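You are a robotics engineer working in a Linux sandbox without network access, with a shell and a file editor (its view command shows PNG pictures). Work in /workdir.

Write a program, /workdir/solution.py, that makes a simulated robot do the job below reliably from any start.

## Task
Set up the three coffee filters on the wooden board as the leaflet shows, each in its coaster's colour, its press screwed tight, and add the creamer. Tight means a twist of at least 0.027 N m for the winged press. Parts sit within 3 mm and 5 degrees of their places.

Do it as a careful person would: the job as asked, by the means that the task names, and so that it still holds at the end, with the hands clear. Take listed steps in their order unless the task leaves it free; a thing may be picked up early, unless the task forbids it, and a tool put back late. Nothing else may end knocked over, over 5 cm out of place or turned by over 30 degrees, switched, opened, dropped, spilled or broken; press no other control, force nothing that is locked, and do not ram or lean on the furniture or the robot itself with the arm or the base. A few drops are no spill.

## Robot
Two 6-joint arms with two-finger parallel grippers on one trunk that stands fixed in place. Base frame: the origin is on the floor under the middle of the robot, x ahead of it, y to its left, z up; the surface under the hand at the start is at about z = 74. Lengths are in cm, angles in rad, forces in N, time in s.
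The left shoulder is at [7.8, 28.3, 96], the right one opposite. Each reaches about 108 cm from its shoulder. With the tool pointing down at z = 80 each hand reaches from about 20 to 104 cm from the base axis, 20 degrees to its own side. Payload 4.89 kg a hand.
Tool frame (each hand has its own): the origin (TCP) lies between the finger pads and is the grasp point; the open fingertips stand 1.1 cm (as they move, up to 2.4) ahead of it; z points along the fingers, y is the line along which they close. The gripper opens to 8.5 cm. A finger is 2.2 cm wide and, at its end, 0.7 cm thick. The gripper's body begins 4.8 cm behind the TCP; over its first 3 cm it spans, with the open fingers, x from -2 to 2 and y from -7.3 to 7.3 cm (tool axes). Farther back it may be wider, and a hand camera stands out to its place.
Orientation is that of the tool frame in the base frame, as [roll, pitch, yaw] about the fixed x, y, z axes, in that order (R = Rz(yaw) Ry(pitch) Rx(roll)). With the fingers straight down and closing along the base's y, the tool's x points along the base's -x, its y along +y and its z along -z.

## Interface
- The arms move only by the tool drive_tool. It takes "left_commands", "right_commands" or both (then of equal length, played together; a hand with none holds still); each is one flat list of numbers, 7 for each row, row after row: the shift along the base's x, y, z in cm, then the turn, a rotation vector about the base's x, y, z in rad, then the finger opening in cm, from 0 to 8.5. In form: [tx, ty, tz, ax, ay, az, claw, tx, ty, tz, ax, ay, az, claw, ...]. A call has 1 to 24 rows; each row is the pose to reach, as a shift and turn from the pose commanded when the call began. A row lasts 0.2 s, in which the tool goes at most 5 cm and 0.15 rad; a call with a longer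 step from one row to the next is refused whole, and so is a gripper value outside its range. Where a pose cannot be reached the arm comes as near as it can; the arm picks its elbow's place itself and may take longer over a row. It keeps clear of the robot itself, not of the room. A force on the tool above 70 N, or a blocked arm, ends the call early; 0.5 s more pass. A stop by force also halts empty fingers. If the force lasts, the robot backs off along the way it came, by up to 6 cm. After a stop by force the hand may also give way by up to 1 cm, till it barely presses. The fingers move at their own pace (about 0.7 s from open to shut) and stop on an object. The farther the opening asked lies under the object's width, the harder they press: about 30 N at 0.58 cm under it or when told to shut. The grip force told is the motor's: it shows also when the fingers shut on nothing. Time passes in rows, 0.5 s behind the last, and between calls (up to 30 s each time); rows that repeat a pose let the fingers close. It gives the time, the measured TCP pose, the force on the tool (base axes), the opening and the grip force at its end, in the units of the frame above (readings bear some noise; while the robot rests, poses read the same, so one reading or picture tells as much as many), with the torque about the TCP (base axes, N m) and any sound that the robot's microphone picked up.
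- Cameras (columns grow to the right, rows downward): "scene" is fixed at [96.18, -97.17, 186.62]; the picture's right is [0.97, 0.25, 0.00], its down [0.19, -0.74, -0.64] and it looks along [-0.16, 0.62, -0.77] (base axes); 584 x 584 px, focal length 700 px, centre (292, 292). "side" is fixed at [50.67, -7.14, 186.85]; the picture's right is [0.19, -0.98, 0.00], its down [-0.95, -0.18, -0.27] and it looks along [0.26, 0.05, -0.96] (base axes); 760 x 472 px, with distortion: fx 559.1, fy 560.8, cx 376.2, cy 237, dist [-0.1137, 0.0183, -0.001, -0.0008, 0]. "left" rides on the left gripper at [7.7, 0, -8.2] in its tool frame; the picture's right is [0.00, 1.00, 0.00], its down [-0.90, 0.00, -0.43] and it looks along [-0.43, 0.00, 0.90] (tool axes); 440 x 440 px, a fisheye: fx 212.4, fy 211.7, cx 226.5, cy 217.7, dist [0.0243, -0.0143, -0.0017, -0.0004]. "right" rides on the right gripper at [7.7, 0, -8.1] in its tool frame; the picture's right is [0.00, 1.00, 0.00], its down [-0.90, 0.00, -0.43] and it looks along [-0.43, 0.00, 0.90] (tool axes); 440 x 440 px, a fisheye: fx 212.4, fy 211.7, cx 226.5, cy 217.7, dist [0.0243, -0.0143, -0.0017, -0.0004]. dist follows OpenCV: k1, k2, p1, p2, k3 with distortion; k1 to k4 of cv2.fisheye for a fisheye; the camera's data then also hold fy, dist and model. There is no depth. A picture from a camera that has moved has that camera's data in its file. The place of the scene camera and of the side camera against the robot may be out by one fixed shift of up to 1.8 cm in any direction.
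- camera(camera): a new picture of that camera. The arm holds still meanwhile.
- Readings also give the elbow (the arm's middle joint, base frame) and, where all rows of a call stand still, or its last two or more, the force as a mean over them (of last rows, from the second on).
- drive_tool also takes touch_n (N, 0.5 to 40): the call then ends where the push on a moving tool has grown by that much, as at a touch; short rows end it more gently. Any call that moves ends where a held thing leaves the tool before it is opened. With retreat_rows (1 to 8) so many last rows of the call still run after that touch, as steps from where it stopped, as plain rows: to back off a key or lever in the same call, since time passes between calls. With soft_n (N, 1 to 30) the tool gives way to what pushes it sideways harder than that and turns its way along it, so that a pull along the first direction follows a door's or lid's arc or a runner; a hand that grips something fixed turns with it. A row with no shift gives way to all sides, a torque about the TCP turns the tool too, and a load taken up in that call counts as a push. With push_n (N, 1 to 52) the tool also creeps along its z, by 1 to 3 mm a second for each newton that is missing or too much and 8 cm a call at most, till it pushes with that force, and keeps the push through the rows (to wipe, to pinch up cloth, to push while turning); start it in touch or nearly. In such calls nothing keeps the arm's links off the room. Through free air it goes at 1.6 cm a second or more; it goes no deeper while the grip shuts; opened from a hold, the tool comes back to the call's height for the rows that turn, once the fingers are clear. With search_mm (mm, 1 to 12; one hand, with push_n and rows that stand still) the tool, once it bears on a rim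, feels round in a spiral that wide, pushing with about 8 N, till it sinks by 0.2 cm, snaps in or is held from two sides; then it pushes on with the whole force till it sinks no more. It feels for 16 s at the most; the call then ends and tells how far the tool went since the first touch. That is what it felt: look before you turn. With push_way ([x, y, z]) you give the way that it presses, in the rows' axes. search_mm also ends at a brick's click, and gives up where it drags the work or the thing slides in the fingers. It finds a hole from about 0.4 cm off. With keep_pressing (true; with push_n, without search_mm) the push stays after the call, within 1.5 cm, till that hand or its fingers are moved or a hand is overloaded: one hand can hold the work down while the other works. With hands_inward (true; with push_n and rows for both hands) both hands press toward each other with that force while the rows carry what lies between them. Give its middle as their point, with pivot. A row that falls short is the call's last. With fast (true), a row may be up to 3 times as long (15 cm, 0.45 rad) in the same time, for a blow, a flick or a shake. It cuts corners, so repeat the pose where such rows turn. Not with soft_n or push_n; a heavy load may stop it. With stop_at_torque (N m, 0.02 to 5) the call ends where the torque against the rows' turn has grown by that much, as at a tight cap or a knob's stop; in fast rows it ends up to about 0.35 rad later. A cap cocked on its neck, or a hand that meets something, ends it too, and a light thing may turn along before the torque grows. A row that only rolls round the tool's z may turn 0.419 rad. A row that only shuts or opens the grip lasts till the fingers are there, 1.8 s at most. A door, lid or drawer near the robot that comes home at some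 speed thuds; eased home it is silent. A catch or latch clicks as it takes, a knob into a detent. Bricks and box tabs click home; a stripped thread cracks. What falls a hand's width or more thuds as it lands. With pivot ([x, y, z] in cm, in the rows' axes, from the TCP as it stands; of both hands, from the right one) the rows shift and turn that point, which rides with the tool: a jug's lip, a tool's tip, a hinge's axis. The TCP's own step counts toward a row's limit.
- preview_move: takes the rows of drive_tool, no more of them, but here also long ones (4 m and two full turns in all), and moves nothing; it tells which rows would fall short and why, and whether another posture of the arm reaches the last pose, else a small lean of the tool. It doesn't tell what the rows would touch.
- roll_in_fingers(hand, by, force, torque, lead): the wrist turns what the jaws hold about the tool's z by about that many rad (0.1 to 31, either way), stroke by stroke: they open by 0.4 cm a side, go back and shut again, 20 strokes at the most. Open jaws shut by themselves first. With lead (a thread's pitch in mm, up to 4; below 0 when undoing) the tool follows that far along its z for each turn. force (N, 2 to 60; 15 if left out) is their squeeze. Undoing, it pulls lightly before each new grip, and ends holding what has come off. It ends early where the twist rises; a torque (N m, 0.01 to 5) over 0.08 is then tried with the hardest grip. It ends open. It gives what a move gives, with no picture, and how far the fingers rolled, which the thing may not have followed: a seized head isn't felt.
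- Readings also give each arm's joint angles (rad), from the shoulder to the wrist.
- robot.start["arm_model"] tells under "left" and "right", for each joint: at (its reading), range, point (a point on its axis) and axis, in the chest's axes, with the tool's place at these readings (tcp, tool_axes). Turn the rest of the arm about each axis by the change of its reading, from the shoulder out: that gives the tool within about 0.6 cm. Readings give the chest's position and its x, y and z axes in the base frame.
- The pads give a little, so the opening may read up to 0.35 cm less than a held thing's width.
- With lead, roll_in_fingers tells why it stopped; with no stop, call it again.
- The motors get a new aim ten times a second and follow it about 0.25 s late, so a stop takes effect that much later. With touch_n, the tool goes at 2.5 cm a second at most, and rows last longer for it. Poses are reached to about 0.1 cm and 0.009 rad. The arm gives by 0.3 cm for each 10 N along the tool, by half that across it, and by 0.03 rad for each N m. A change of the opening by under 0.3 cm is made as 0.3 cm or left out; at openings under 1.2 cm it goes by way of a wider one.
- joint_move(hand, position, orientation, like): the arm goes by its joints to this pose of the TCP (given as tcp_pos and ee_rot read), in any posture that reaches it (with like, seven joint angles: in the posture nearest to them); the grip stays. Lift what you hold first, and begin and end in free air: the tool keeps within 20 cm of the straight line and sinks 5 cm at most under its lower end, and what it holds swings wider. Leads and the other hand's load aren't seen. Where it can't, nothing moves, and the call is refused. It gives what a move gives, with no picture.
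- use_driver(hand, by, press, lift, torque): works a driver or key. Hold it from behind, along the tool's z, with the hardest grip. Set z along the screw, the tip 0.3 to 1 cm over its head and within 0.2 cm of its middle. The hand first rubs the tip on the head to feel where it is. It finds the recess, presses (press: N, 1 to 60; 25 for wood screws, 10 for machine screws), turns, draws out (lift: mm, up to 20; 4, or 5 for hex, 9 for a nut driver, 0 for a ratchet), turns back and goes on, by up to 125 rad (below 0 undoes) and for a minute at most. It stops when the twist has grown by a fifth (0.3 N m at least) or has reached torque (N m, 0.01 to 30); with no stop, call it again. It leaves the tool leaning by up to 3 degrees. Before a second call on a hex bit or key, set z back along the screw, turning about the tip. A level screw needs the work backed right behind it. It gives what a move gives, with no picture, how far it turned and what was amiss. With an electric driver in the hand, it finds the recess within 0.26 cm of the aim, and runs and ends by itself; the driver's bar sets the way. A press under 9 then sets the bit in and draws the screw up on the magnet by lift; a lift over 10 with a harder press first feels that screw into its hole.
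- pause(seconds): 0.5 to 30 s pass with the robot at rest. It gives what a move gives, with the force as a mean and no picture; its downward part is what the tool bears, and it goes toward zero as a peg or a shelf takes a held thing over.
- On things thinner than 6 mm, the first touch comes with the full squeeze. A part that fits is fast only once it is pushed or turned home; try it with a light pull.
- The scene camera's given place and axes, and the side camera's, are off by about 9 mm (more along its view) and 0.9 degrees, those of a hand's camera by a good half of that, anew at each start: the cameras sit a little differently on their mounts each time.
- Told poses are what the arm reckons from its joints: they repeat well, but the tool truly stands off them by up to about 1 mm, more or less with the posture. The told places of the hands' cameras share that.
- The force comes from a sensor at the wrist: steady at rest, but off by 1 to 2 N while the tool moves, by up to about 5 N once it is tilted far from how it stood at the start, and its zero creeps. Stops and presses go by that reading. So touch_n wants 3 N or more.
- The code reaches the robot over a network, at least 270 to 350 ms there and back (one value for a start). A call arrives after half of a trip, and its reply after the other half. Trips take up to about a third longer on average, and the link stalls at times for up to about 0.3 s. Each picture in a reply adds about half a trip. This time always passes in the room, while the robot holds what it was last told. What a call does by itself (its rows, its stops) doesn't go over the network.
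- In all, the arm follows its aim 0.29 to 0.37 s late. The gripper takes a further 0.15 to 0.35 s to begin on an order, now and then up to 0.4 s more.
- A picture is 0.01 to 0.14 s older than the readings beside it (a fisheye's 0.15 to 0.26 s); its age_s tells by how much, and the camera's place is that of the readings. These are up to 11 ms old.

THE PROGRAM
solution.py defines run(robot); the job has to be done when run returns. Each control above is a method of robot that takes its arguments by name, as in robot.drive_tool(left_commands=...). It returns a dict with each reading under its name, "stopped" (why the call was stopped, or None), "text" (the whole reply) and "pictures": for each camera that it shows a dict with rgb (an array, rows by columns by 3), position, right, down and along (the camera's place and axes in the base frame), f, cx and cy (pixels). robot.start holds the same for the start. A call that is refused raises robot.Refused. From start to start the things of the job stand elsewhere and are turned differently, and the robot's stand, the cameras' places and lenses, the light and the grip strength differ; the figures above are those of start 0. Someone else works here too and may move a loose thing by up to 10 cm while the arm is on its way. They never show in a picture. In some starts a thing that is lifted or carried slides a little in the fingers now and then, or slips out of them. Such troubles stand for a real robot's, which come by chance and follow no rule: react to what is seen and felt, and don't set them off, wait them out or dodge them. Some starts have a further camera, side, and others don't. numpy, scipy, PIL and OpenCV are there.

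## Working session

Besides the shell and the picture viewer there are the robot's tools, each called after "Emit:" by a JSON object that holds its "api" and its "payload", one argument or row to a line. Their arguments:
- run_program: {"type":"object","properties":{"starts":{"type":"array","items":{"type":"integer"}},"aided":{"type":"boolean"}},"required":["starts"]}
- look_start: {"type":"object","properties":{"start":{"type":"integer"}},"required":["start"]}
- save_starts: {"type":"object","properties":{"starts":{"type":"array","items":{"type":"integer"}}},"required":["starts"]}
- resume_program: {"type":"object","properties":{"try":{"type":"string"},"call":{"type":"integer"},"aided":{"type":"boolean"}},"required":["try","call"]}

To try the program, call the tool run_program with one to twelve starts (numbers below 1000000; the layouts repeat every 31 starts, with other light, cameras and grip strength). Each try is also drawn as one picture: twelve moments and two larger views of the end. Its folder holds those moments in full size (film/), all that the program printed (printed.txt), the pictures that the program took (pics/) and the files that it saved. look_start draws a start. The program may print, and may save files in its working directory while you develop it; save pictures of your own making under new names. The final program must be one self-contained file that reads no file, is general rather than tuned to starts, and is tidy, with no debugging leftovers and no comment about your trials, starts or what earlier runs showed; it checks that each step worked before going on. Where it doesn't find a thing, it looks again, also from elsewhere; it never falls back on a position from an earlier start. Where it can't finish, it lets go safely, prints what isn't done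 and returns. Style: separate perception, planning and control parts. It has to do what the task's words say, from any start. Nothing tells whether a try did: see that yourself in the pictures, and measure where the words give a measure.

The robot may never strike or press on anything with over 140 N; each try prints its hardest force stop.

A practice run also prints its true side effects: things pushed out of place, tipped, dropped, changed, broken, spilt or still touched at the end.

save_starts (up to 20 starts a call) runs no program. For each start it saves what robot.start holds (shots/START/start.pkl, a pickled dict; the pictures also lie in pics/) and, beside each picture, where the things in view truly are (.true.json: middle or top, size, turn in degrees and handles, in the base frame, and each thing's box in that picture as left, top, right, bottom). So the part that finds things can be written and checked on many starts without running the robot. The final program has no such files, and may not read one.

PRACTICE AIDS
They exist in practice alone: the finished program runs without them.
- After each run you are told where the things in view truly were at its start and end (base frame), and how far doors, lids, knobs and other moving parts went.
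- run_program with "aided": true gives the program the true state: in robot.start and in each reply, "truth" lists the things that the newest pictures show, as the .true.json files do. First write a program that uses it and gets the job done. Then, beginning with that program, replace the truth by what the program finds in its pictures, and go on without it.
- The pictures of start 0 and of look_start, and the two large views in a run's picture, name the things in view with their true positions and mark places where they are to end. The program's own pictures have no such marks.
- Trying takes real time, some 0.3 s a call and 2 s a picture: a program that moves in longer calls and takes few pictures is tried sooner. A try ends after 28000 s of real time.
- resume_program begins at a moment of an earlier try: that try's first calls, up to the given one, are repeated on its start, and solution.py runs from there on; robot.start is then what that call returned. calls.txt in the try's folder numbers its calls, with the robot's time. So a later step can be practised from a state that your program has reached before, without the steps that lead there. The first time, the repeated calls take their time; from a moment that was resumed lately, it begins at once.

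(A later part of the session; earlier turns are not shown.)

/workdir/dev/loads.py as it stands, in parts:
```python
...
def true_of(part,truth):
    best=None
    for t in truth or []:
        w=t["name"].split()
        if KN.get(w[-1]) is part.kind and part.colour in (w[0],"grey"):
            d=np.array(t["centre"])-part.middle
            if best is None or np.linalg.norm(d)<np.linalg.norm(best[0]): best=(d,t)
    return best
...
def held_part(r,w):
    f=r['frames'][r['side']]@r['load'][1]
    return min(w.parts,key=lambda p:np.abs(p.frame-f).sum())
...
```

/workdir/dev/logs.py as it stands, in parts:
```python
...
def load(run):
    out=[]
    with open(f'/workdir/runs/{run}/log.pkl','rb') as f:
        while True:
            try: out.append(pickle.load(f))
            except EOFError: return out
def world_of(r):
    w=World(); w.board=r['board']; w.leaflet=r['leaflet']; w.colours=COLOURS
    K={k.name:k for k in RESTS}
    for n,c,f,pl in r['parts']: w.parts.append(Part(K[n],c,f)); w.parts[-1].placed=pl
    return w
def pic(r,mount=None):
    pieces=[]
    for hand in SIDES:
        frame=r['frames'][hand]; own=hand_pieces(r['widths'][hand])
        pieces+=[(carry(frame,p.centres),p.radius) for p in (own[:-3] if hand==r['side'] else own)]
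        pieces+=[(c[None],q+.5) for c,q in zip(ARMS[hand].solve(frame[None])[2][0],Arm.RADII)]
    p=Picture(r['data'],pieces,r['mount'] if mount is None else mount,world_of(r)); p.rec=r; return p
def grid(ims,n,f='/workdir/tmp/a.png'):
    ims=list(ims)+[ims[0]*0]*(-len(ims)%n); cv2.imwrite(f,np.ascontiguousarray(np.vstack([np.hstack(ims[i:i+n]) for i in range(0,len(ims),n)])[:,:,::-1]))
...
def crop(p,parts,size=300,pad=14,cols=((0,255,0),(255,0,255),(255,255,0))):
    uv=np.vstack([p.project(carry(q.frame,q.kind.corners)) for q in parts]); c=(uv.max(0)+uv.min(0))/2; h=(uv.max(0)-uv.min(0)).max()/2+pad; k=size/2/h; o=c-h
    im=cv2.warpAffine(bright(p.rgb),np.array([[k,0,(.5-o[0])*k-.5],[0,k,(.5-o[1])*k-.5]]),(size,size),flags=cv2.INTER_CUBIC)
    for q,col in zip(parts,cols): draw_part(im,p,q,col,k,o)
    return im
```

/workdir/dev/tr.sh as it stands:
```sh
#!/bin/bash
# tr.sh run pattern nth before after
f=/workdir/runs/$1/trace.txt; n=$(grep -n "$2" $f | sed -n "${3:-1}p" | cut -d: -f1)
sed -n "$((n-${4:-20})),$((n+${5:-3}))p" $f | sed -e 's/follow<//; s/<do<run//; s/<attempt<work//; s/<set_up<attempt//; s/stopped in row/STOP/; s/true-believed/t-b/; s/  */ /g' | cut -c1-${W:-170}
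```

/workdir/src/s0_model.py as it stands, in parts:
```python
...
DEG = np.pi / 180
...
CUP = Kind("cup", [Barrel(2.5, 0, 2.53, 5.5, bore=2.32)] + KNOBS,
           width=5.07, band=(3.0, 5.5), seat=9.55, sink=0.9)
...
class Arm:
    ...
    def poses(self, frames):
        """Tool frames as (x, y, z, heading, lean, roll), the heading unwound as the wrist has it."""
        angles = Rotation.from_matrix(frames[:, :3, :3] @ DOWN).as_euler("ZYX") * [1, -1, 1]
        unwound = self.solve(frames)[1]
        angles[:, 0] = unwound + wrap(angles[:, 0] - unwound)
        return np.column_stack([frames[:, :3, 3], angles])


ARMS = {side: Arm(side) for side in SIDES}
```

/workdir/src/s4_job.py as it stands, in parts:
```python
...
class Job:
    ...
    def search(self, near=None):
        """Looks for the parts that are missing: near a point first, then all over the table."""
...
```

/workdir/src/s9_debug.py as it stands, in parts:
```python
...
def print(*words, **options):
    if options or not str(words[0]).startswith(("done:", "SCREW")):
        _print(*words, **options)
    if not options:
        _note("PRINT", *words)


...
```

```bash
cd /workdir && ls runs | tr '\n' ' '; cd dev; python3 loads.py $(ls ../runs | grep 014_) 2>&1 | cut -c1-220; cd ..; dev/tr.sh 015_start5 "slipped" 1 22 3; dev/tr.sh 015_start5 "slipped" 2 12 3
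```

```text
003_start2 004_start0 005_start0 006_start9 007_start9 008_start9 009_start9 010_start9 011_start9 012_start9 013_start1 013_start2 013_start3 013_start4 013_start5 013_start6 013_start7 013_start8 014_start1 014_start2 014_start3 014_start4 015_start1 015_start2 015_start3 015_start4 015_start5 015_start6 014_start2 creamer 31 [ 0.3 -0.1 -0. ] 0/0 | 32 [ 0.2 -0.  -0.1] 1/1
014_start3 creamer 31 [ 0.3  0.  -0.2] 4/0 | 32 [ 0.3  0.  -0.2] 3/7
014_start3 cup 152 [ 0.1 -0.   0.2] 1/0 | 153 [ 0.1 -0.   0.2] 0/1 | 154 [ 0.1 -0.   0.2] 0/1
014_start4 creamer 31 [ 0.4 -0.  -0.2] 0/0 | 32 [ 0.4 -0.  -0.1] 1/1
[ 534 1134.3] L 6 [73.06 -9.92 96.02] [-44. -0. -0.] w 0.8 1.55 19.7 F [0.1 0.4 0.1] Tz 0.02 go<bring<set_up
[ 535 1134.3] LOOK 130 left bring<set_up
[ 535 1134.3] LOAD moved [ 0.01 0.01 -0.05] [-0. -0.2 -0. ]
[ 535 1134.3] TRUTH load gold lid t-b [-0.02 -0.04 -0.1 ] true [73.1, -9.9, 93.0] tilt 0 / 0.2 yaw 60.0 / -45
[ 536 1136.8] L 4 [73.09 -9.94 95.41] [-45. -0. 0.] w 0.8 1.55 18.9 F [0. 0. 0.] Tz 0.03 shift_to<bring<set_up
[ 537 1140.0] L 13 {'touch_n': 3.0} [73.15 -9.97 93.32] [-45. -1. -0.] w 0.8 1.55 18.8 F [-0.2 0.6 1.4] Tz 0.02 STOP 12 (left hand): feel_to<bring
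[ 538 1141.6] L 1 [73.14 -9.97 93.33] [-45. -1. -0.] w 2.95 3.0 0.1 F [-0.1 0.7 0.3] Tz 0.02 open_to<release
[ 539 1144.0] L 7 [73.13 -9.98 99.35] [-45. -1. -0.] w 2.95 3.0 0.1 F [0.1 0.1 0.1] Tz -0.01 shift_to<release<set_up
[ 540 1144.0] LOOK 131 left set_up<do
[ 540 1144.0] STACK gold lid {'loose': True} [ 0.12 -0.07 -0.25] support 0.59
[ 540 1144.0] TRUTH stack gold lid t-b [-0.15 -0.04 0.2 ] true [73.1, -10.0, 90.3] tilt 0 / 0.3 yaw 59.0 / -45
[ 540 1144.0] PRINT done: the lid of the gold filter
[ 541 1147.3] L 1 [73.13 -9.98 99.35] [-45. -1. -0.] w 3.6 3.6 0.0 F [0.1 0. 0. ] Tz 0.0 open_to<pick<fetch<set_up
[ 542 1150.4] L 10 [55.72 -8.99 86.12] [ 0. 15. -0.] w 3.6 3.6 0.1 F [-0.1 0.5 0. ] Tz 0.01 go<pick<fetch
[ 543 1150.4] LOOK 132 left pick<fetch
[ 543 1150.4] TRUTH regrip blue lid t-b [-0.06 -0.11 -0.05] true [57.0, -9.1, 75.9] tilt 0 / 0.0 yaw -121.0 / 0
[ 544 1152.8] L 4 [56.08 -9. 84.16] [ 0. 15. -0.] w 3.6 3.6 0.0 F [-0.1 0.4 0.2] Tz 0.02 shift_to<pick<fetch
[ 545 1156.2] L 12 {'touch_n': 4.0} [56.65 -9.01 79.17] [-0. 15. 0.] w 3.6 3.6 0.0 F [0.1 0.5 0.1] Tz 0.02 feel_to<pick<fetch<set_up
[ 546 1156.2] LOOK 133 left pick<fetch
[ 546 1156.2] TRUTH regrip blue lid t-b [-0.13 -0.14 -0.05] true [57.0, -9.1, 75.9] tilt 0 / 0.0 yaw -121.0 / 0
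[ 547 1158.5] L 1 [56.64 -9.02 79.18] [-0. 15. 0.] w 0.8 1.55 18.4 F [0.2 0.3 0. ] Tz 0.01 open_to<close_on<pick<fetch
[ 548 1160.8] L 6 [56.6 -9.02 82.19] [-0. 15. 0.] w 0.8 0.76 0.0 F [ 0.1 0.3 -0.1] Tz 0.0 STOP 6 (left hand): shift_to<pick<fetch
[ 548 1160.8] PRINT trouble with the lid of the blue filter: it slipped out of the fingers
[ 549 1162.5] L 1 [56.6 -9.02 82.18] [-0. 15. 0.] w 2.4 2.37 0.0 F [ 0.1 0.1 -0.1] Tz 0.01 open_to<recover
[ 550 1164.9] L 7 [55.66 -9.01 89.13] [-0. 15. 0.] w 2.4 2.37 0.1 F [ 0.2 0.2 -0.4] Tz 0.0 shift_to<recover<attempt
[ 551 1167.2] L 6 [56.59 -8.99 96.9 ] [ 0. 0. -0.] w 2.4 2.37 0.0 F [0.2 0.8 0. ] Tz 0.0 go<look_at<circle_round
[ 561 1183.0] LOOK 138 left look_at<circle_round<search<recover
[ 562 1189.6] L 14 [ 56.3 -11.05 86.13] [-15. 15. 0.] w 8.5 8.48 0.1 F [0.3 0.3 0.4] Tz 0.02 go<pick<fetch
[ 563 1189.6] LOOK 139 left pick<fetch
[ 563 1189.6] TRUTH regrip blue lid t-b [-0.04 -0.05 -0.05] true [57.5, -11.5, 75.9] tilt 0 / 0.0 yaw -125.0 / 0
[ 564 1192.3] L 1 [ 56.31 -11.04 86.15] [-15. 15. 0.] w 3.6 3.64 0.0 F [0.2 0.2 0.2] Tz 0.03 open_to<pick<fetch<set_up
[ 565 1194.1] L 4 [ 56.46 -11.19 84.14] [-15. 15. 0.] w 3.6 3.64 0.0 F [0.4 0.3 0.2] Tz 0.03 shift_to<pick<fetch
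[ 566 1197.5] L 12 {'touch_n': 4.0} [ 57.23 -11.31 79.23] [-15. 15. -0.] w 3.6 3.64 0.1 F [ 0.1 -0.2 0.4] Tz 0.04 feel_to<pick<fetch<set_up
[ 567 1197.5] LOOK 140 left pick<fetch
[ 567 1197.5] TRUTH regrip blue lid t-b [-0.1 -0.05 -0.05] true [57.5, -11.5, 75.9] tilt 0 / 0.0 yaw -125.0 / 0
[ 568 1199.9] L 1 [ 57.22 -11.31 79.25] [-15. 15. -0.] w 0.8 1.6 19.3 F [0.5 0. 0.3] Tz 0.03 open_to<close_on<pick<fetch
[ 569 1202.0] L 6 [ 57.19 -11.29 82.21] [-15. 15. -0.] w 0.8 1.6 19.9 F [ 0. 0.2 -0.6] Tz 0.01 shift_to<pick<fetch
[ 570 1203.9] L 16 [ 57.22 -11.31 87.24] [-15. 15. 0.] w 0.8 0.71 0.1 F [ 0.4 0.7 -0.1] Tz -0.02 STOP 4 (left hand): go<bring<set_up
[ 570 1203.9] PRINT trouble with the lid of the blue filter: it slipped out of the fingers
[ 571 1205.5] L 1 [ 57.21 -11.32 87.24] [-15. 15. 0.] w 2.4 2.39 0.0 F [ 0.5 0.4 -0.6] Tz 0.0 open_to<recover
[ 572 1207.9] L 7 [ 56.34 -11.08 94.22] [-15. 15. 0.] w 2.4 2.39 0.1 F [ 0.1 0.5 -0.4] Tz -0.01 shift_to<recover<attempt
[ 573 1210.0] L 5 [ 57.17 -11.29 96.88] [-15. 0. -0.] w 2.4 2.39 0.1 F [-0.1 0.5 -0.1] Tz 0.01 go<look_at<circle_round
```

```bash
cd /workdir && dev/tr.sh 015_start4 "nothing bore" 1 48 8
```

```text
[ 435 916.2] TRUTH knobs gold cup t-b [-0.02 -0. 0. ] true [73.1, -10.0, 86.3] tilt 0 / 0.0 yaw 93.0 / -89
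[ 435 916.2] TRUTH knobs press t-b [-0.02 -0. -1.1 ] true [73.1, -10.0, 87.3] tilt 0 / 0.0 yaw -100.0 / 120
[ 436 918.9] R 1 [73.15 -9.87 91.36] [-101. -0. 0.] w 1.8 1.8 0.0 F [ 0.2 0.7 -0.1] Tz -0.01 open_to<let_go<tighten<attempt
[ 437 920.9] R 5 [73.08 -9.94 93.46] [-101. -1. 0.] w 1.8 1.8 0.1 F [ 0.3 0.6 -0.7] Tz -0.02 spin<let_go<tighten<attempt
[ 437 920.9] PRINT done: screwing the gold filter's press tight
[ 438 923.0] R 1 [73.07 -9.94 93.45] [-101. -1. 0.] w 6.3 6.36 0.0 F [ 0.2 0.6 -0.4] Tz -0.02 open_to<pick<make_room<fetch
[ 439 927.5] R 17 [ 72.38 -34.35 90.35] [-21. -9. -0.] w 6.3 6.36 0.1 F [0.3 1. 0.1] Tz 0.02 go<pick<make_room
[ 440 931.3] R 14 [ 71.7 -58.56 84.24] [ 60. -19. 0.] w 6.3 6.36 0.1 F [0.3 0.1 0.2] Tz -0.01 go<pick<make_room
[ 441 931.3] LOOK 112 right pick<make_room<fetch<set_up
[ 441 931.3] TRUTH regrip press t-b [-0.12 -0.01 -0.03] true [69.6, -62.1, 75.6] tilt 102 / 101.5 yaw -122.0 / 59
[ 442 933.7] R 4 [ 71.7 -58.92 82.18] [ 59. -19. -0.] w 6.3 6.36 0.1 F [ 0.5 -0.4 0.2] Tz 0.0 shift_to<pick<make_room
[ 443 937.1] R 12 {'touch_n': 4.0} [ 71.1 -59.66 77.32] [ 58. -18. 0.] w 6.3 6.36 0.1 F [0.5 0. 0.4] Tz -0.01 feel_to<pick<make_room<fetch
[ 444 937.1] LOOK 113 right pick<make_room<fetch<set_up
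[ 444 937.1] TRUTH regrip press t-b [-0.09 -0.04 -0.03] true [69.6, -62.1, 75.6] tilt 102 / 101.5 yaw -122.0 / 59
[ 445 940.2] R 1 [ 71.11 -59.65 77.33] [ 58. -18. 0.] w 3.5 4.28 28.4 F [0.5 0.2 0.3] Tz -0.02 open_to<close_on<pick<make_room
[ 446 942.4] R 6 [ 71.12 -59.68 80.26] [ 58. -18. 0.] w 3.5 4.28 28.0 F [ 0.4 0. -0.6] Tz -0.02 shift_to<pick<make_room
[ 447 946.5] R 15 [ 61.78 -39.31 78.57] [ 14. -18. 0.] w 3.5 4.28 28.6 F [0.6 0.3 0.6] Tz 0.02 go<bring<put_aside
[ 448 946.5] LOOK 114 right bring<put_aside<make_room<fetch
[ 448 946.5] LOAD moved [-0.09 0.01 0.03] [-0. -0.6 -0. ]
[ 448 946.5] TRUTH load press t-b [-0.15 -0.03 0.12] true [59.0, -40.0, 76.9] tilt 102 / 102.1 yaw -164.0 / 16
[ 449 949.0] R 4 [ 61.78 -39.3 77.99] [ 14. -19. -0.] w 3.5 4.28 28.0 F [0.6 0.6 0.3] Tz 0.02 shift_to<bring<put_aside
[ 450 951.0] R 7 {'touch_n': 3.0} [ 61.74 -39.32 77.33] [ 14. -19. -0.] w 3.5 4.28 27.7 F [0.6 0.6 1.2] Tz 0.03 STOP 6 (right hand): feel_to<bring<put_aside<make_room
[ 451 952.9] R 1 [ 61.74 -39.33 77.33] [ 14. -19. 0.] w 5.68 5.68 0.1 F [0.6 0.5 0.3] Tz 0.01 open_to<release<put_aside<make_room
[ 452 955.3] R 7 [ 62.64 -39.07 83.27] [ 14. -19. 0.] w 5.68 5.68 0.1 F [0.7 0.3 0. ] Tz 0.0 shift_to<release<put_aside
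[ 453 958.8] R 11 [ 53.59 -41.45 83.5 ] [15. 37. -0.] w 5.68 5.68 0.1 F [ 0.8 1.6 -0.5] Tz -0.12 go<pick<fetch
[ 454 958.8] LOOK 115 right pick<fetch
[ 454 958.8] TRUTH regrip press t-b [-0.1 -0.07 -0.03] true [59.0, -40.0, 75.6] tilt 102 / 101.5 yaw -166.0 / 14
[ 455 961.0] R 1 [ 53.6 -41.45 83.49] [15. 37. -0.] w 2.6 2.56 0.1 F [ 0.7 1.4 -0.6] Tz -0.1 open_to<pick<fetch<set_up
[ 456 962.9] R 4 [ 54.15 -41.18 81.62] [14. 37. -0.] w 2.6 2.56 0.1 F [ 0.7 1.2 -0.5] Tz -0.08 shift_to<pick<fetch
[ 457 966.3] R 12 {'touch_n': 4.0} [ 55.63 -40.76 76.83] [14. 37. -0.] w 2.6 2.56 0.0 F [ 0.4 1.3 -0.1] Tz -0.09 feel_to<pick<fetch<set_up
[ 458 966.3] LOOK 116 right pick<fetch
[ 458 966.3] TRUTH regrip press t-b [-0.28 -0.12 -0.03] true [59.0, -40.0, 75.6] tilt 102 / 101.5 yaw -166.0 / 15
[ 459 968.5] R 3 {'touch_n': 4.0} [ 55.97 -40.74 76.83] [14. 37. 0.] w 2.6 2.56 0.0 F [ 0.1 1.4 -0.5] Tz -0.1 feel_to<pick<fetch<set_up
[ 460 970.3] R 1 [ 55.94 -40.73 76.92] [14. 38. 0.] w 0.0 0.6 34.9 F [-0.9 0.8 2.6] Tz -0.09 open_to<close_on<pick<fetch
[ 461 972.5] R 6 [ 55.93 -40.79 79.84] [14. 38. 0.] w 0.0 0.6 34.1 F [ 0.2 1.6 -0.8] Tz -0.12 shift_to<pick<fetch
[ 462 976.9] R 16 [ 62.74 -35.38 88.65] [-23. -13. 0.] w 0.0 0.6 34.7 F [ 0.6 0.7 -0.2] Tz 0.0 go<bring<set_up
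[ 463 981.1] R 16 [ 69.6 -29.99 97.49] [-61. -64. -1.] w 0.0 0.6 34.2 F [2.9 3.1 2.1] Tz 0.53 go<bring<set_up
[ 464 981.1] LOOK 117 right bring<set_up
[ 464 981.1] LOAD moved [-0.31 0. 0.16] [-0. 0.1 -0. ]
[ 464 981.1] TRUTH load press t-b [-0.02 0. 0.48] true [68.6, -28.3, 94.5] tilt 1 / 0.1 yaw -61.0 / 120
[ 464 981.1] STACK blue cup {} [ 0.07 -0.01 0.04] support 0.66
[ 464 981.1] TRUTH stack blue cup t-b [-0.17 -0.03 -0.04] true [73.1, -20.5, 86.3] tilt 0 / 0.0 yaw 62.0 / -120
[ 465 984.6] R 9 [ 74.18 -22.12 96.3 ] [-61. -64. -1.] w 0.0 0.6 34.5 F [2.9 3.1 2.1] Tz 0.54 go<bring<set_up
[ 466 984.6] LOOK 118 right bring<set_up
[ 466 984.6] LOAD moved [-0. 0. 0.] [-0. 0. -0.]
[ 466 984.6] TRUTH load press t-b [0. 0.01 0.57] true [73.2, -20.4, 93.4] tilt 0 / 0.2 yaw -61.0 / 120
[ 467 987.2] R 4 [ 74.28 -22.16 95.75] [-61. -64. -1.] w 0.0 0.6 34.4 F [2.9 3. 2.1] Tz 0.53 shift_to<bring<set_up
[ 468 992.2] R 20 {'touch_n': 3.0} [ 74.22 -22.16 90.96] [-60. -63. -0.] w 0.0 0.6 34.6 F [3. 3.3 2.5] Tz 0.56 feel_to<bring
[ 468 992.2] PRINT trouble with the press of the blue filter: nothing bore the part where it should stand
[ 469 994.7] R 7 [ 74.24 -22.12 95.39] [-60. -63. -0.] w 0.0 0.6 34.8 F [2.9 3.2 1.6] Tz 0.52 shift_to<put_down<recover
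[ 470 994.7] LOOK 119 right put_down<recover
[ 470 994.7] LOAD moved [-0.3 0. 0.17] [-0. 0.1 -0. ]
[ 470 994.7] TRUTH load press t-b [ 0.04 -0.07 0.84] true [73.3, -20.5, 92.4] tilt 1 / 0.2 yaw -60.0 / 120
[ 471 1001.0] R 21 [ 54.01 -11.68 81.61] [-61. -64. -1.] w 0.0 0.6 34.6 F [3.1 3. 2.3] Tz 0.55 go<bring<put_aside
[ 472 1001.0] LOOK 120 right bring<put_aside<put_down<recover
[ 472 1001.0] LOAD moved [ 0.28 -0. -0.19] [-0. -0.2 0. ]
[ 472 1001.0] TRUTH load press t-b [ 0.04 -0. 0.58] true [53.1, -10.0, 78.7] tilt 1 / 0.2 yaw -61.0 / 120
```

```bash
cd /workdir && cat > dev/lids.py <<'EOF'
from loads import *
import re
def tr(run): return open(f'/workdir/runs/{run}/trace.txt').read().splitlines()
kind=sys.argv[1]
for run in sys.argv[2:]:
    T=tr(run); L=load(run)
    for n,l in enumerate(T):
        m=re.search(r'LOOK (\d+) (\w+) bring<set_up',l)
        if not m: continue
        r=L[int(m.group(1))]
        if r['load'] is None or r['load'][0]!=kind: continue
        nxt=[x for x in T[n+1:n+7] if re.search(r'\] [LR] ',x)]
        if len(nxt)<2 or 'feel_to' not in nxt[1] or 'STACK' in ''.join(T[n+1:n+4]): continue
        w=world_of(r); p=held_part(r,w); t=true_of(p,r['truth'])
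        if t is None: continue
        t=t[1]; tool=r['frames'][r['side']]
        cups=[c for c in r['truth'] if c['name'].endswith('cup') and np.hypot(c['centre'][0]-t['centre'][0],c['centre'][1]-t['centre'][1])<2]
        pos=np.array([float(x) for x in re.search(r'\[\s*([-\d.]+)\s+([-\d.]+)\s+([-\d.]+)\s*\] \[',nxt[1]).groups()])
        mv=pos-tool[:3,3]
        end=np.array(t['centre'])+mv
        bc=min((q for q in w.parts if q.kind is CUP),key=lambda q:np.linalg.norm(q.middle-p.middle))
        print(run,r['index'],r['side'][0],'rel',(end-cups[0]['centre']) if cups else None,'tilt',t['tilt'],'cup t-b',(np.array(cups[0]['centre'])-bc.middle)[:2] if cups else None,'pose',(ARMS[r['side']].poses(tool[None])[0,3:]/DEG).round(),'OK' if 'release' in ''.join(T[n+1:n+7]) else '')
EOF
cd dev; python3 lids.py lid 015_start{1,2,3,5}
```

```text
015_start1 158 l rel [ 0.   -0.21  4.62] tilt 0 cup t-b [0.03 0.15] pose [30. -0. -0.] 
015_start1 159 l rel [-0.11 -0.21  4.63] tilt 1 cup t-b [0.03 0.15] pose [29. -1.  0.] 
015_start1 160 l rel [ 0.03 -0.22  4.65] tilt 1 cup t-b [0.03 0.15] pose [29. -2.  0.] 
015_start1 161 l rel [-0.32 -0.25  4.68] tilt 1 cup t-b [0.03 0.15] pose [30. -2.  0.] 
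015_start1 162 l rel [-0.14 -0.11  4.69] tilt 1 cup t-b [0.03 0.15] pose [30. -3. -0.] 
015_start1 163 l rel [-0.35 -0.31  4.69] tilt 1 cup t-b [0.13 0.15] pose [29. -4.  0.] 
015_start1 164 l rel [-0.33 -0.07  4.71] tilt 1 cup t-b [0.13 0.15] pose [30. -4. -0.] 
015_start1 165 l rel [-0.18 -0.35  4.75] tilt 0 cup t-b [0.13 0.15] pose [30. -5.  0.] 
015_start1 174 l rel [-0.05 -0.02  4.72] tilt 0 cup t-b [0.01 0.09] pose [31. -0. -0.] 
015_start1 175 l rel [-0.1  -0.01  4.68] tilt 0 cup t-b [0.01 0.09] pose [30. -1. -0.] 
015_start1 176 l rel [ 0.15 -0.19  4.69] tilt 0 cup t-b [0.01 0.09] pose [30. -1. -0.] 
015_start1 177 l rel [-0.22 -0.07  4.77] tilt 0 cup t-b [0.01 0.09] pose [30. -2. -0.] 
015_start1 178 l rel [0.01 0.02 4.03] tilt 1 cup t-b [0.01 0.09] pose [30. -2.  0.] OK
015_start1 183 l rel [ 0.04 -0.11  4.05] tilt 1 cup t-b [-0.01  0.05] pose [-45.  -0.   0.] OK
015_start1 188 l rel [0.   0.08 4.75] tilt 1 cup t-b [-0.01  0.02] pose [-120.   34.   -0.] 
015_start1 189 l rel [-0.09  0.03  4.62] tilt 0 cup t-b [-0.01  0.02] pose [-120.   33.   -0.] 
015_start1 190 l rel [0.19 0.09 4.64] tilt 2 cup t-b [-0.01  0.02] pose [-120.   32.   -0.] 
015_start1 191 l rel [-0.11  0.05  4.72] tilt 2 cup t-b [-0.01  0.02] pose [-119.   32.   -0.] 
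015_start1 192 l rel [0.   0.26 4.77] tilt 0 cup t-b [-0.01  0.02] pose [-119.   31.   -1.] 
015_start1 193 l rel [-0.06 -0.01  4.67] tilt 1 cup t-b [-0.01  0.02] pose [-120.   30.    0.] 
015_start1 194 l rel [-0.09  0.34  4.69] tilt 1 cup t-b [-0.01 -0.08] pose [-119.   30.   -0.] 
015_start1 195 l rel [0.   0.08 4.62] tilt 0 cup t-b [-0.01 -0.08] pose [-119.   29.   -0.] 
015_start1 205 l rel [-0.02 -0.03  4.  ] tilt 1 cup t-b [-0.01  0.02] pose [-30.  14.  -1.] OK
015_start2 139 r rel [-0.    0.03  4.64] tilt 1 cup t-b [-0.12  0.01] pose [-30.  14.  -0.] 
015_start2 140 r rel [0.04 0.03 4.73] tilt 1 cup t-b [-0.12  0.01] pose [-30.  14.  -0.] 
015_start2 141 r rel [0.19 0.   4.66] tilt 1 cup t-b [-0.12  0.01] pose [-30.  13.  -0.] 
015_start2 142 r rel [-0.16  0.03  4.64] tilt 2 cup t-b [-0.12  0.01] pose [-31.  12.  -0.] 
015_start2 143 r rel [0.37 0.   4.69] tilt 1 cup t-b [-0.32  0.11] pose [-30.  11.   0.] 
015_start2 144 r rel [-0.16 -0.06  4.66] tilt 1 cup t-b [-0.12  0.01] pose [-30.   4.  -0.] 
015_start2 145 r rel [-0.15  0.1   4.69] tilt 1 cup t-b [-0.12  0.01] pose [-30.   4.  -1.] 
015_start2 146 r rel [-0.19  0.04  4.67] tilt 1 cup t-b [-0.02  0.01] pose [-30.   4.  -0.] 
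015_start2 155 r rel [-0.03 -0.05  4.71] tilt 0 cup t-b [-0.08  0.08] pose [15.  0.  0.] 
015_start2 156 r rel [-0.02 -0.06  4.57] tilt 0 cup t-b [-0.08  0.08] pose [14. -1.  0.] 
015_start2 157 r rel [ 0.04 -0.13  4.67] tilt 2 cup t-b [0.02 0.08] pose [15. -0.  0.] 
015_start2 158 r rel [-0.26  0.02  4.71] tilt 1 cup t-b [-0.08  0.08] pose [15. -0.  0.] 
015_start2 159 r rel [0.12 0.08 4.  ] tilt 1 cup t-b [-0.08  0.08] pose [15. -0.  0.] OK
015_start2 164 l rel [-0.03 -0.15  4.43] tilt 2 cup t-b [-0.17 -0.02] pose [-15.  23.   0.] 
015_start2 165 l rel [-0.04  0.13  4.12] tilt 6 cup t-b [-0.07 -0.12] pose [-15.  23.   0.] OK
015_start2 170 l rel [-0.03 -0.09  4.62] tilt 0 cup t-b [-0.13 -0.04] pose [45. -0. -0.] 
015_start2 171 l rel [-0.02 -0.1   3.94] tilt 2 cup t-b [-0.13 -0.04] pose [45. -2. -1.] OK
015_start3 113 l rel [-0.13  0.1   4.3 ] tilt 0 cup t-b [ 0.   -0.06] pose [-45.  -0.  -0.] OK
015_start3 118 l rel [ 0.26 -0.04  4.75] tilt 0 cup t-b [ 0.01 -0.03] pose [-0. -0. -0.] 
015_start3 119 l rel [-0.18 -0.05  4.65] tilt 2 cup t-b [ 0.11 -0.03] pose [-0. -7. -0.] 
015_start3 120 l rel [-0.04 -0.13  4.72] tilt 1 cup t-b [ 0.11 -0.03] pose [-0. -8.  0.] 
015_start3 121 l rel [-0.36  0.01  4.68] tilt 1 cup t-b [ 0.11 -0.03] pose [ -0. -10.   0.] 
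015_start3 122 l rel [-0.18  0.12  4.79] tilt 1 cup t-b [ 0.11 -0.03] pose [ -0. -10.  -0.] 
015_start3 123 l rel [-0.28  0.02  4.71] tilt 1 cup t-b [ 0.11 -0.03] pose [ -1. -11.  -0.] 
015_start3 124 l rel [-0.22  0.04  4.75] tilt 1 cup t-b [ 0.11 -0.03] pose [ -1. -11.  -0.] 
015_start5 123 l rel [-0.09  0.05  4.42] tilt 0 cup t-b [-0.01 -0.08] pose [-30.  15.   0.] 
015_start5 124 l rel [-0.21  0.19  4.07] tilt 6 cup t-b [ 0.09 -0.18] pose [-30.  14.   0.] OK
015_start5 130 l rel [0.09 0.05 4.  ] tilt 0 cup t-b [-0.04 -0.1 ] pose [-44.  -0.  -0.] OK
015_start5 149 l rel [-0.05 -0.07  4.68] tilt 1 cup t-b [ 0.02 -0.01] pose [-30.  14.   0.] 
015_start5 150 l rel [-0.16 -0.01  3.94] tilt 2 cup t-b [ 0.02 -0.11] pose [-30.  14.  -0.] OK
```

```bash
cd /workdir/dev; python3 lids.py press 015_start{1,2,3,4,5,6}; python3 lids.py cup 015_start{1,2,3,4,5,6} | cut -c1-110; python3 lids.py "drip plate" 015_start{1,2,3,4,5,6} | grep -vc OK
```

```text
015_start1 72 r rel [ 0.04 -0.16  4.99] tilt 1 cup t-b [0.06 0.12] pose [-60. -64.   1.] 
015_start1 73 r rel [-0.19  0.18  4.94] tilt 7 cup t-b [-0.04  0.12] pose [-59. -71.   1.] 
015_start1 74 r rel [-0.15  0.48  5.37] tilt 15 cup t-b [-0.04  0.12] pose [-58. -79.   2.] 
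015_start1 75 r rel [-0.46  0.47  5.35] tilt 15 cup t-b [-0.04  0.12] pose [-60. -79.  -0.] 
015_start1 76 r rel [-0.16  0.66  5.91] tilt 15 cup t-b [-0.04  0.12] pose [-59. -79.   1.] 
015_start1 77 r rel [-0.04 -0.27  5.37] tilt 1 cup t-b [-0.04  0.12] pose [-60. -64.   0.] 
015_start1 78 r rel [0.05 0.04 1.88] tilt 1 cup t-b [-0.04  0.12] pose [-60. -64.   0.] OK
015_start1 101 r rel [ 0.02 -0.17  1.35] tilt 1 cup t-b [0.04 0.13] pose [121.  55.  -2.] OK
015_start1 122 r rel [ 0.1  -0.29  5.28] tilt 1 cup t-b [0.05 0.16] pose [-60. -64.   0.] 
015_start1 123 r rel [ 0.01 -0.24  5.38] tilt 1 cup t-b [0.05 0.16] pose [-61. -63.  -1.] 
015_start1 124 r rel [ 0.15 -0.32  5.66] tilt 1 cup t-b [0.05 0.16] pose [-61. -63.  -1.] 
015_start1 125 r rel [-0.05 -0.66  4.78] tilt 9 cup t-b [0.05 0.16] pose [-61. -56.  -0.] 
015_start1 126 r rel [-0.06  0.31  5.  ] tilt 7 cup t-b [0.05 0.16] pose [-60. -72.  -0.] 
015_start1 127 r rel [-0.48  0.27  5.35] tilt 15 cup t-b [0.05 0.16] pose [-61. -80.  -1.] 
015_start1 128 r rel [-0.35  0.43  5.4 ] tilt 15 cup t-b [-0.05  0.16] pose [-60. -79.  -1.] 
015_start1 129 r rel [-0.2   0.17  5.29] tilt 14 cup t-b [-0.05  0.16] pose [-62. -79.  -2.] 
015_start1 143 r rel [ 0.09 -0.19  1.41] tilt 1 cup t-b [0.03 0.09] pose [121.  54.  -1.] OK
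015_start2 72 r rel [-0.09  0.    1.43] tilt 1 cup t-b [-0.12  0.03] pose [17. 54. -2.] OK
015_start2 90 r rel [ 0.15 -0.22  5.33] tilt 1 cup t-b [-0.12  0.02] pose [-60. -63.   0.] 
015_start2 91 r rel [ 0.19 -0.14  5.37] tilt 1 cup t-b [-0.12  0.02] pose [-61. -63.  -1.] 
015_start2 92 r rel [ 0.32 -0.03  5.32] tilt 1 cup t-b [-0.12  0.02] pose [-61. -63.  -1.] 
015_start2 93 r rel [ 0.07 -0.18  5.3 ] tilt 1 cup t-b [-0.22  0.02] pose [-59. -63.   0.] 
015_start2 94 r rel [ 0.2  -0.    5.64] tilt 1 cup t-b [-0.12  0.02] pose [-61. -63.  -1.] 
015_start2 95 r rel [ 0.24 -0.81  5.31] tilt 9 cup t-b [-0.12  0.12] pose [-61. -55.  -1.] 
015_start2 96 r rel [ 0.16 -0.38  4.78] tilt 9 cup t-b [-0.12  0.02] pose [-60. -55.  -1.] 
015_start2 97 r rel [-0.02  0.06  4.96] tilt 7 cup t-b [-0.12  0.02] pose [-61. -71.  -1.] 
015_start2 106 r rel [-0.07 -0.05  2.04] tilt 0 cup t-b [-0.06  0.06] pose [-29.   0.  -0.] OK
015_start2 119 r rel [ 0.11 -0.16  2.06] tilt 1 cup t-b [-0.16  0.09] pose [-61. -64.  -1.] OK
015_start3 72 r rel [-0.17 -0.13  1.37] tilt 0 cup t-b [0.11 0.02] pose [61. 55. -1.] OK
015_start3 87 r rel [ 0.01 -0.07  1.41] tilt 1 cup t-b [-0.    0.07] pose [118.  54.   2.] OK
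015_start3 101 r rel [ 0.01 -0.16  2.16] tilt 2 cup t-b [-0.07  0.04] pose [-63. -64.  -3.] OK
015_start4 79 r rel [0.03 0.05 2.12] tilt 0 cup t-b [-0.12 -0.06] pose [-15.  54.   0.] OK
015_start4 100 r rel [ 0.05 -0.02  2.05] tilt 0 cup t-b [-0.1   0.02] pose [-60. -64.   0.] OK
015_start4 118 r rel [0.14 0.06 1.76] tilt 0 cup t-b [-0.17 -0.03] pose [-61. -64.  -1.] 
015_start4 127 r rel [0.07 0.1  1.39] tilt 1 cup t-b [-0.1  -0.01] pose [-105.   -1.   -0.] 
015_start5 78 r rel [-0.05  0.02  1.44] tilt 0 cup t-b [-0.06 -0.03] pose [-15.  64.   1.] OK
015_start5 92 r rel [-0.03 -0.1   2.07] tilt 0 cup t-b [-0.   0.1] pose [120.  54.  -0.] OK
015_start5 109 r rel [ 0.08 -0.01  1.42] tilt 1 cup t-b [-0.15  0.03] pose [-59.  54.  -1.] OK
015_start6 73 r rel [ 0.04 -0.08  2.08] tilt 1 cup t-b [0.01 0.17] pose [119.  54.   0.] OK
015_start6 90 r rel [-0.06 -0.06  2.2 ] tilt 1 cup t-b [0.06 0.08] pose [60. 59.  0.] OK
015_start6 154 r rel [ 0.08 -0.31  7.29] tilt 1 cup t-b [0.12 0.2 ] pose [-61. -64.  -1.] 
015_start6 155 r rel [ 0.09 -0.45  7.35] tilt 7 cup t-b [-0.08  0.4 ] pose [-61. -56.  -2.] 
015_start6 156 r rel [ 0.2  -0.17  7.37] tilt 7 cup t-b [0.02 0.1 ] pose [-61. -56.  -2.] 
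015_start6 157 r rel [-0.02 -0.12  7.47] tilt 8 cup t-b [-0.08  0.2 ] pose [-61. -56.  -1.] 
015_start6 158 r rel [0.17 0.04 7.41] tilt 8 cup t-b [-0.08  0.2 ] pose [-61. -56.  -1.] 
015_start6 159 r rel [-0.02 -0.23  7.41] tilt 8 cup t-b [-0.08  0.2 ] pose [-61. -56.  -1.] 
015_start6 160 r rel [-0.08  0.1   7.45] tilt 8 cup t-b [-0.08  0.2 ] pose [-60. -56.  -0.] 
015_start6 161 r rel [ 0.11 -0.17  7.07] tilt 8 cup t-b [-0.08  0.2 ] pose [-61. -56.  -1.] 
015_start1 57 r rel [-0.02  0.07 -2.03] tilt 0 cup t-b [ 0.13 -0.03] pose [118.  15.   1.] OK
015_start1 62 r rel [ 0.01  0.04 -2.08] tilt 0 cup t-b [ 0.01 -0.09] pose [58.  0. -0.] OK
015_start1 67 r rel [ 0.    0.07 -1.97] tilt 0 cup t-b [ 0.02 -0.09] pose [77. 15.  0.] OK
015_start2 57 r rel [-0.03  0.09 -2.03] tilt 1 cup t-b [-0.14  0.08] pose [90. 14. -0.] OK
015_start2 62 r rel [ 0.03  0.01 -2.05] tilt 0 cup t-b [-0.15 -0.02] pose [-73.  -0.  -0.] OK
015_start2 67 r rel [ 0.01  0.05 -2.11] tilt 1 cup t-b [-0.18  0.03] pose [44.  1. -1.] OK
015_start3 57 r rel [-0.05  0.08 -2.12] tilt 1 cup t-b [ 0.02 -0.  ] pose [90. -1. -0.] OK
015_start3 62 r rel [ 0.02 -0.03 -2.1 ] tilt 1 cup t-b [-0.04 -0.04] pose [31. 14. -0.] OK
015_start3 67 r rel [-0.02 -0.11 -2.04] tilt 0 cup t-b [-0.12  0.03] pose [-103.   -0.   -0.] OK
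015_start4 64 r rel [-0.03 -0.11 -2.07] tilt 0 cup t-b [-0.1 -0. ] pose [-62.   0.  -0.] OK
015_start4 69 r rel [-0.11 -0.03 -2.07] tilt 1 cup t-b [-0.05  0.01] pose [105.  -1.   0.] OK
015_start4 74 r rel [ 0.01  0.09 -2.07] tilt 1 cup t-b [-0.13 -0.03] pose [47. -1.  0.] OK
015_start5 63 r rel [-0.05  0.05 -2.11] tilt 0 cup t-b [ 0.05 -0.12] pose [103.  -1.   0.] OK
015_start5 68 r rel [-0.08  0.03 -2.02] tilt 1 cup t-b [-0.06 -0.05] pose [73. -1.  0.] OK
015_start5 73 r rel [-0.02  0.07 -2.11] tilt 1 cup t-b [-0.07 -0.03] pose [30. -0. -0.] OK
015_start6 57 r rel [-0.04  0.06 -1.45] tilt 0 cup t-b [ 0.02 -0.05] pose [60. 15.  0.] 
015_start6 58 r rel [-0.01 -0.04 -2.09] tilt 0 cup t-b [-0.02  0.07] pose [60. 15.  0.] OK
015_start6 63 r rel [-0.02  0.09 -2.11] tilt 0 cup t-b [0.04 0.01] pose [43. -0.  0.] OK
015_start6 68 r rel [ 0.03  0.01 -2.06] tilt 0 cup t-b [0.04 0.11] pose [-26.  -0.  -0.] OK
0
```

```bash
cd /workdir && W=150 dev/tr.sh 015_start6 "fingers shut to" 1 36 3
```

```text
[ 324 661.3] TRUTH regrip press t-b [ 0.07 0.03 -0.03] true [76.5, -38.7, 75.6] tilt 102 / 101.5 yaw 84.0 / -96
[ 325 663.6] R 4 [ 76.95 -33.35 81.54] [ 84. -41. -0.] w 2.6 2.59 0.0 F [ 0.3 1. -0.6] Tz -0.1 shift_to<pick<fetch
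[ 326 666.9] R 12 {'touch_n': 4.0} [ 76.89 -35.15 76.83] [ 84. -41. 0.] w 2.6 2.59 0.0 F [ 0.2 1.2 -0.4] Tz -0.09 feel_to<pick<fetch<set_up
[ 327 666.9] LOOK 88 right pick<fetch
[ 327 666.9] TRUTH regrip press t-b [ 0.07 0.02 -0.03] true [76.5, -38.7, 75.6] tilt 102 / 101.5 yaw 84.0 / -96
[ 328 669.2] R 1 [ 76.9 -35.13 76.76] [ 84. -41. 0.] w 0.0 0.59 34.8 F [-0.2 1.3 -0.6] Tz -0.06 open_to<close_on<pick<fetch
[ 329 671.4] R 6 [ 76.89 -35.15 79.77] [ 84. -41. 0.] w 0.0 0.59 35.4 F [ 0.8 1. -1.4] Tz -0.17 shift_to<pick<fetch
[ 330 675.4] R 14 [ 75.42 -14.16 94.75] [72. 9. 0.] w 0.0 0.59 35.8 F [ 0.7 -1.3 -1.5] Tz 0.04 go<bring<set_up
[ 331 680.3] R 20 [74.07 6.69 97.69] [60. 60. 1.] w 0.0 0.59 35.1 F [ 1. -2.8 -0.3] Tz 0.39 go<bring<set_up
[ 332 680.3] LOOK 89 right bring<set_up
[ 332 680.3] LOAD moved [-0. 0.01 0.01] [-0. -1.1 0. ]
[ 332 680.3] TRUTH load press t-b [0.06 0.03 0.03] true [75.0, 8.3, 94.4] tilt 0 / 1.2 yaw -120.0 / 60
[ 332 680.3] STACK gold cup {} [-0.1 -0.05 0.06] support 0.73
[ 332 680.3] TRUTH stack gold cup t-b [ 0.06 0.08 -0.06] true [72.9, 4.9, 86.3] tilt 0 / 0.0 yaw 75.0 / 75
[ 333 683.7] R 8 [72.03 3.35 96.14] [60. 59. 0.] w 0.0 0.59 35.9 F [ 0.3 -3.8 -0.5] Tz 0.37 go<bring<set_up
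[ 334 683.7] LOOK 90 right bring<set_up
[ 334 683.7] LOAD moved [-0.05 0.01 -0.05] [-0. 0.1 0. ]
[ 334 683.7] TRUTH load press t-b [0.02 0.04 0.04] true [72.9, 4.9, 92.9] tilt 1 / 0.0 yaw -120.0 / 60
[ 335 686.0] R 4 [71.93 3.31 95.54] [60. 59. 0.] w 0.0 0.59 36.1 F [ 0.2 -2.5 -1.7] Tz 0.28 shift_to<bring<set_up
[ 336 690.6] R 20 {'touch_n': 3.0} [71.97 3.29 91.74] [60. 59. 0.] w 0.0 0.59 35.4 F [-0.4 -2.7 -0.4] Tz 0.2 STOP 19 (right hand) feel_to<bring
[ 337 692.1] R 1 [71.97 3.29 91.74] [60. 59. 0.] w 1.99 2.0 0.1 F [-0.4 -2.8 -1.4] Tz 0.21 open_to<release
[ 338 694.5] R 7 [70.55 0.75 97. ] [60. 59. 0.] w 1.99 2.0 0.0 F [ 0.5 -2.6 -3. ] Tz 0.3 shift_to<release<set_up
[ 338 694.5] PRINT done: the press of the gold filter
[ 339 698.4] R 14 [72.8 4.8 94.62] [60. -0. -0.] w 1.99 2.0 0.0 F [ 0.3 -1.2 -0.4] Tz 0.0 go<tighten<attempt
[ 340 700.2] R 1 [72.81 4.8 94.63] [60. -0. -0.] w 1.8 1.66 0.0 F [ 0.3 -1.2 -0.4] Tz 0.0 open_to<tighten
[ 341 700.2] LOOK 91 right tighten<do
[ 341 700.2] STACK gold cup {} [ 0.06 0.16 -0.02] support 0.54
[ 341 700.2] TRUTH stack gold cup t-b [0.1 0.22 0.02] true [73.0, 5.2, 86.3] tilt 0 / 0.0 yaw 74.0 / 75
[ 341 700.2] INCUP [72.86 4.98 85.11] support 0.46 119
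[ 341 700.2] TRUTH incup press t-b [0.92 1.51 0.79] true [73.8, 6.5, 88.5] tilt 27 / 0.4 yaw -114.0 / 63
[ 342 702.7] R 4 [72.98 4.96 93.15] [63. -0. 0.] w 1.8 1.66 0.1 F [ 0.4 -1. 0.1] Tz -0.03 shift_to<take_hold<tighten
[ 343 704.6] R 5 {'touch_n': 4.0} [72.95 4.96 91.44] [63. 0. 0.] w 1.8 1.66 0.1 F [ 0.2 -0.8 -1.3] Tz 0.0 feel_to<take_hold<tighten<attempt
[ 344 706.2] R 1 [72.95 4.96 91.44] [63. 0. 0.] w 0.0 0.0 29.7 F [ 0.1 -0.8 -1.1] Tz -0.01 open_to<close_on<take_hold<tighten
[ 345 708.0] R 1 [72.95 4.96 91.44] [63. 0. 0.] w 2.6 2.59 0.1 F [ 0.1 -0.8 -1.1] Tz -0.01 open_to<close_on<take_hold<tighten
[ 346 709.5] R 1 [72.95 4.96 91.44] [63. 0. 0.] w 1.8 1.81 0.0 F [ 0. -0.7 -1.3] Tz -0.01 open_to<let_go<tighten<attempt
[ 347 711.5] R 5 [72.92 4.98 94.23] [63. 0. 0.] w 1.8 1.81 0.0 F [-0.1 -0.5 -0.6] Tz -0.02 spin<let_go<tighten<attempt
[ 347 711.5] PRINT trouble with screwing the gold filter's press tight: the fingers shut to 0.0 cm, not to 0.6 cm
[ 348 713.8] R 7 [ 72.88 4.98 101.25] [63. 0. 0.] w 1.8 1.81 0.1 F [ 0.5 -1.7 -0.4] Tz 0.0 shift_to<recover<attempt
[ 349 716.0] R 6 [ 72.89 15.01 103.64] [75. 10. 0.] w 1.8 1.81 0.1 F [ 0. -0.8 -0.5] Tz 0.03 go<look_at<circle_round
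[ 350 718.5] R 1 [ 72.9 14.98 103.65] [75. 10. 0.] w 8.5 8.51 0.1 F [-0.1 -1.1 -0.5] Tz 0.02 open_to<look_at<circle_round<confirm
```

```bash
cd /workdir && grep -n "LOOK 138\|LOOK 139" -A3 runs/015_start2/trace.txt | cut -c1-170; awk 'NR>=588 && NR<=596' runs/015_start2/calls.txt | cut -c1-150; cd dev; python3 -c "
from loads import *
L=load('015_start2')
for i in (138,139):
    r=L[i]; print(r['frames']['right'], r['load'][1]); print([ (t['name'],t['centre'],t['tilt'],t['size']) for t in r['truth'] if 'red' in t['name']])
"; cat ../build.py
```

```text
869:[ 594  1233.6] LOOK 138 right bring<set_up<attempt<work
870-[ 594  1233.6]    LOAD moved [-0.03  0.01 -0.01] [-0.  -0.7  0. ]
871-[ 594  1233.6]    TRUTH load red lid true-believed [-0.2   0.04  0.01] true [78.7, 7.3, 94.6] tilt 0 / 0.7 yaw 82.0 / -30
872-[ 594  1233.6]    STACK red cup {} [0.18 0.04 0.03] support 0.66
--
875:[ 596  1236.6] LOOK 139 right bring<set_up<attempt<work
876-[ 596  1236.6]    LOAD moved [ 0.01  0.01 -0.01] [-0.  -0.5  0. ]
877-[ 596  1236.6]    TRUTH load red lid true-believed [-0.16  0.05 -0.03] true [73.1, 10.5, 93.1] tilt 1 / 0.7 yaw 82.0 / -30
878-[ 597  1239.0] R 4  [72.98 10.75 95.8 ] [-31.  14.   0.] w 0.8 1.6 30.6 F [ 0.   0.7 -0.4] Tz -0.01   follow<shift_to<bring<set_up
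588 1220.4 s drive_tool
589 1223.7 s drive_tool
590 1224.1 s camera
591 1226.7 s drive_tool
592 1228.9 s drive_tool
593 1233.6 s drive_tool
594 1234.0 s camera
595 1236.6 s drive_tool
596 1237.0 s camera
[[-0.84  0.5   0.23 78.45]
 [ 0.49  0.86 -0.13  7.5 ]
 [-0.26  0.   -0.97 97.88]
 [ 0.    0.    0.    1.  ]] [[-0.97 -0.   -0.26  0.88]
 [-0.    1.   -0.    0.  ]
 [ 0.26 -0.   -0.97  5.21]
 [ 0.    0.    0.    1.  ]]
[('red drip plate', [73.2, 10.6, 83.6], 0, [8.2, 8.2, 1.9]), ('red brewing cup', [73.2, 10.5, 86.3], 0, [7.0, 5.1, 5.5]), ('red phin lid', [78.7, 7.3, 94.6], 0, [5.8, 5.8, 3.9])]
[[-0.84  0.5   0.21 72.87]
 [ 0.48  0.87 -0.13 10.68]
 [-0.25 -0.01 -0.97 96.42]
 [ 0.    0.    0.    1.  ]] [[-0.97 -0.   -0.25  0.85]
 [-0.    1.   -0.    0.01]
 [ 0.25 -0.   -0.97  5.2 ]
 [ 0.    0.    0.    1.  ]]
[('red drip plate', [73.2, 10.6, 83.6], 0, [8.2, 8.2, 1.9]), ('red brewing cup', [73.2, 10.5, 86.3], 0, [7.0, 5.1, 5.5]), ('red phin lid', [73.1, 10.5, 93.1], 1, [5.8, 5.8, 3.9])]
import sys,glob,re
files=sorted(glob.glob('/workdir/src/s[0-8]*.py'))+([] if 'final' in sys.argv else ['/workdir/src/s9_debug.py'])+[a for a in sys.argv[1:] if a.endswith('.py')]
parts=[''.join(l for l in open(f) if '# build: drop' not in l and not ('final' in sys.argv and '# debug' in l)).strip('\n') for f in files]
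open('/workdir/solution.py','w').write('\n\n\n'.join(parts)+'\n')
print(sum(p.count('\n') for p in parts),'lines')
```

```bash
cd /workdir/dev && python3 - <<'EOF'
from loads import *
ims=[]
for run,i in (('015_start2',138),('015_start2',139),('015_start3',118),('015_start2',90),('015_start2',106),('015_start1',188)):
    r=load(run)[i]; p=pic(r); w=world_of(r); q=held_part(r,w)
    ims.append(crop(p,[q],size=440,pad=30,cols=()))
grid(ims,3)
EOF
```

```text
(no output)
```

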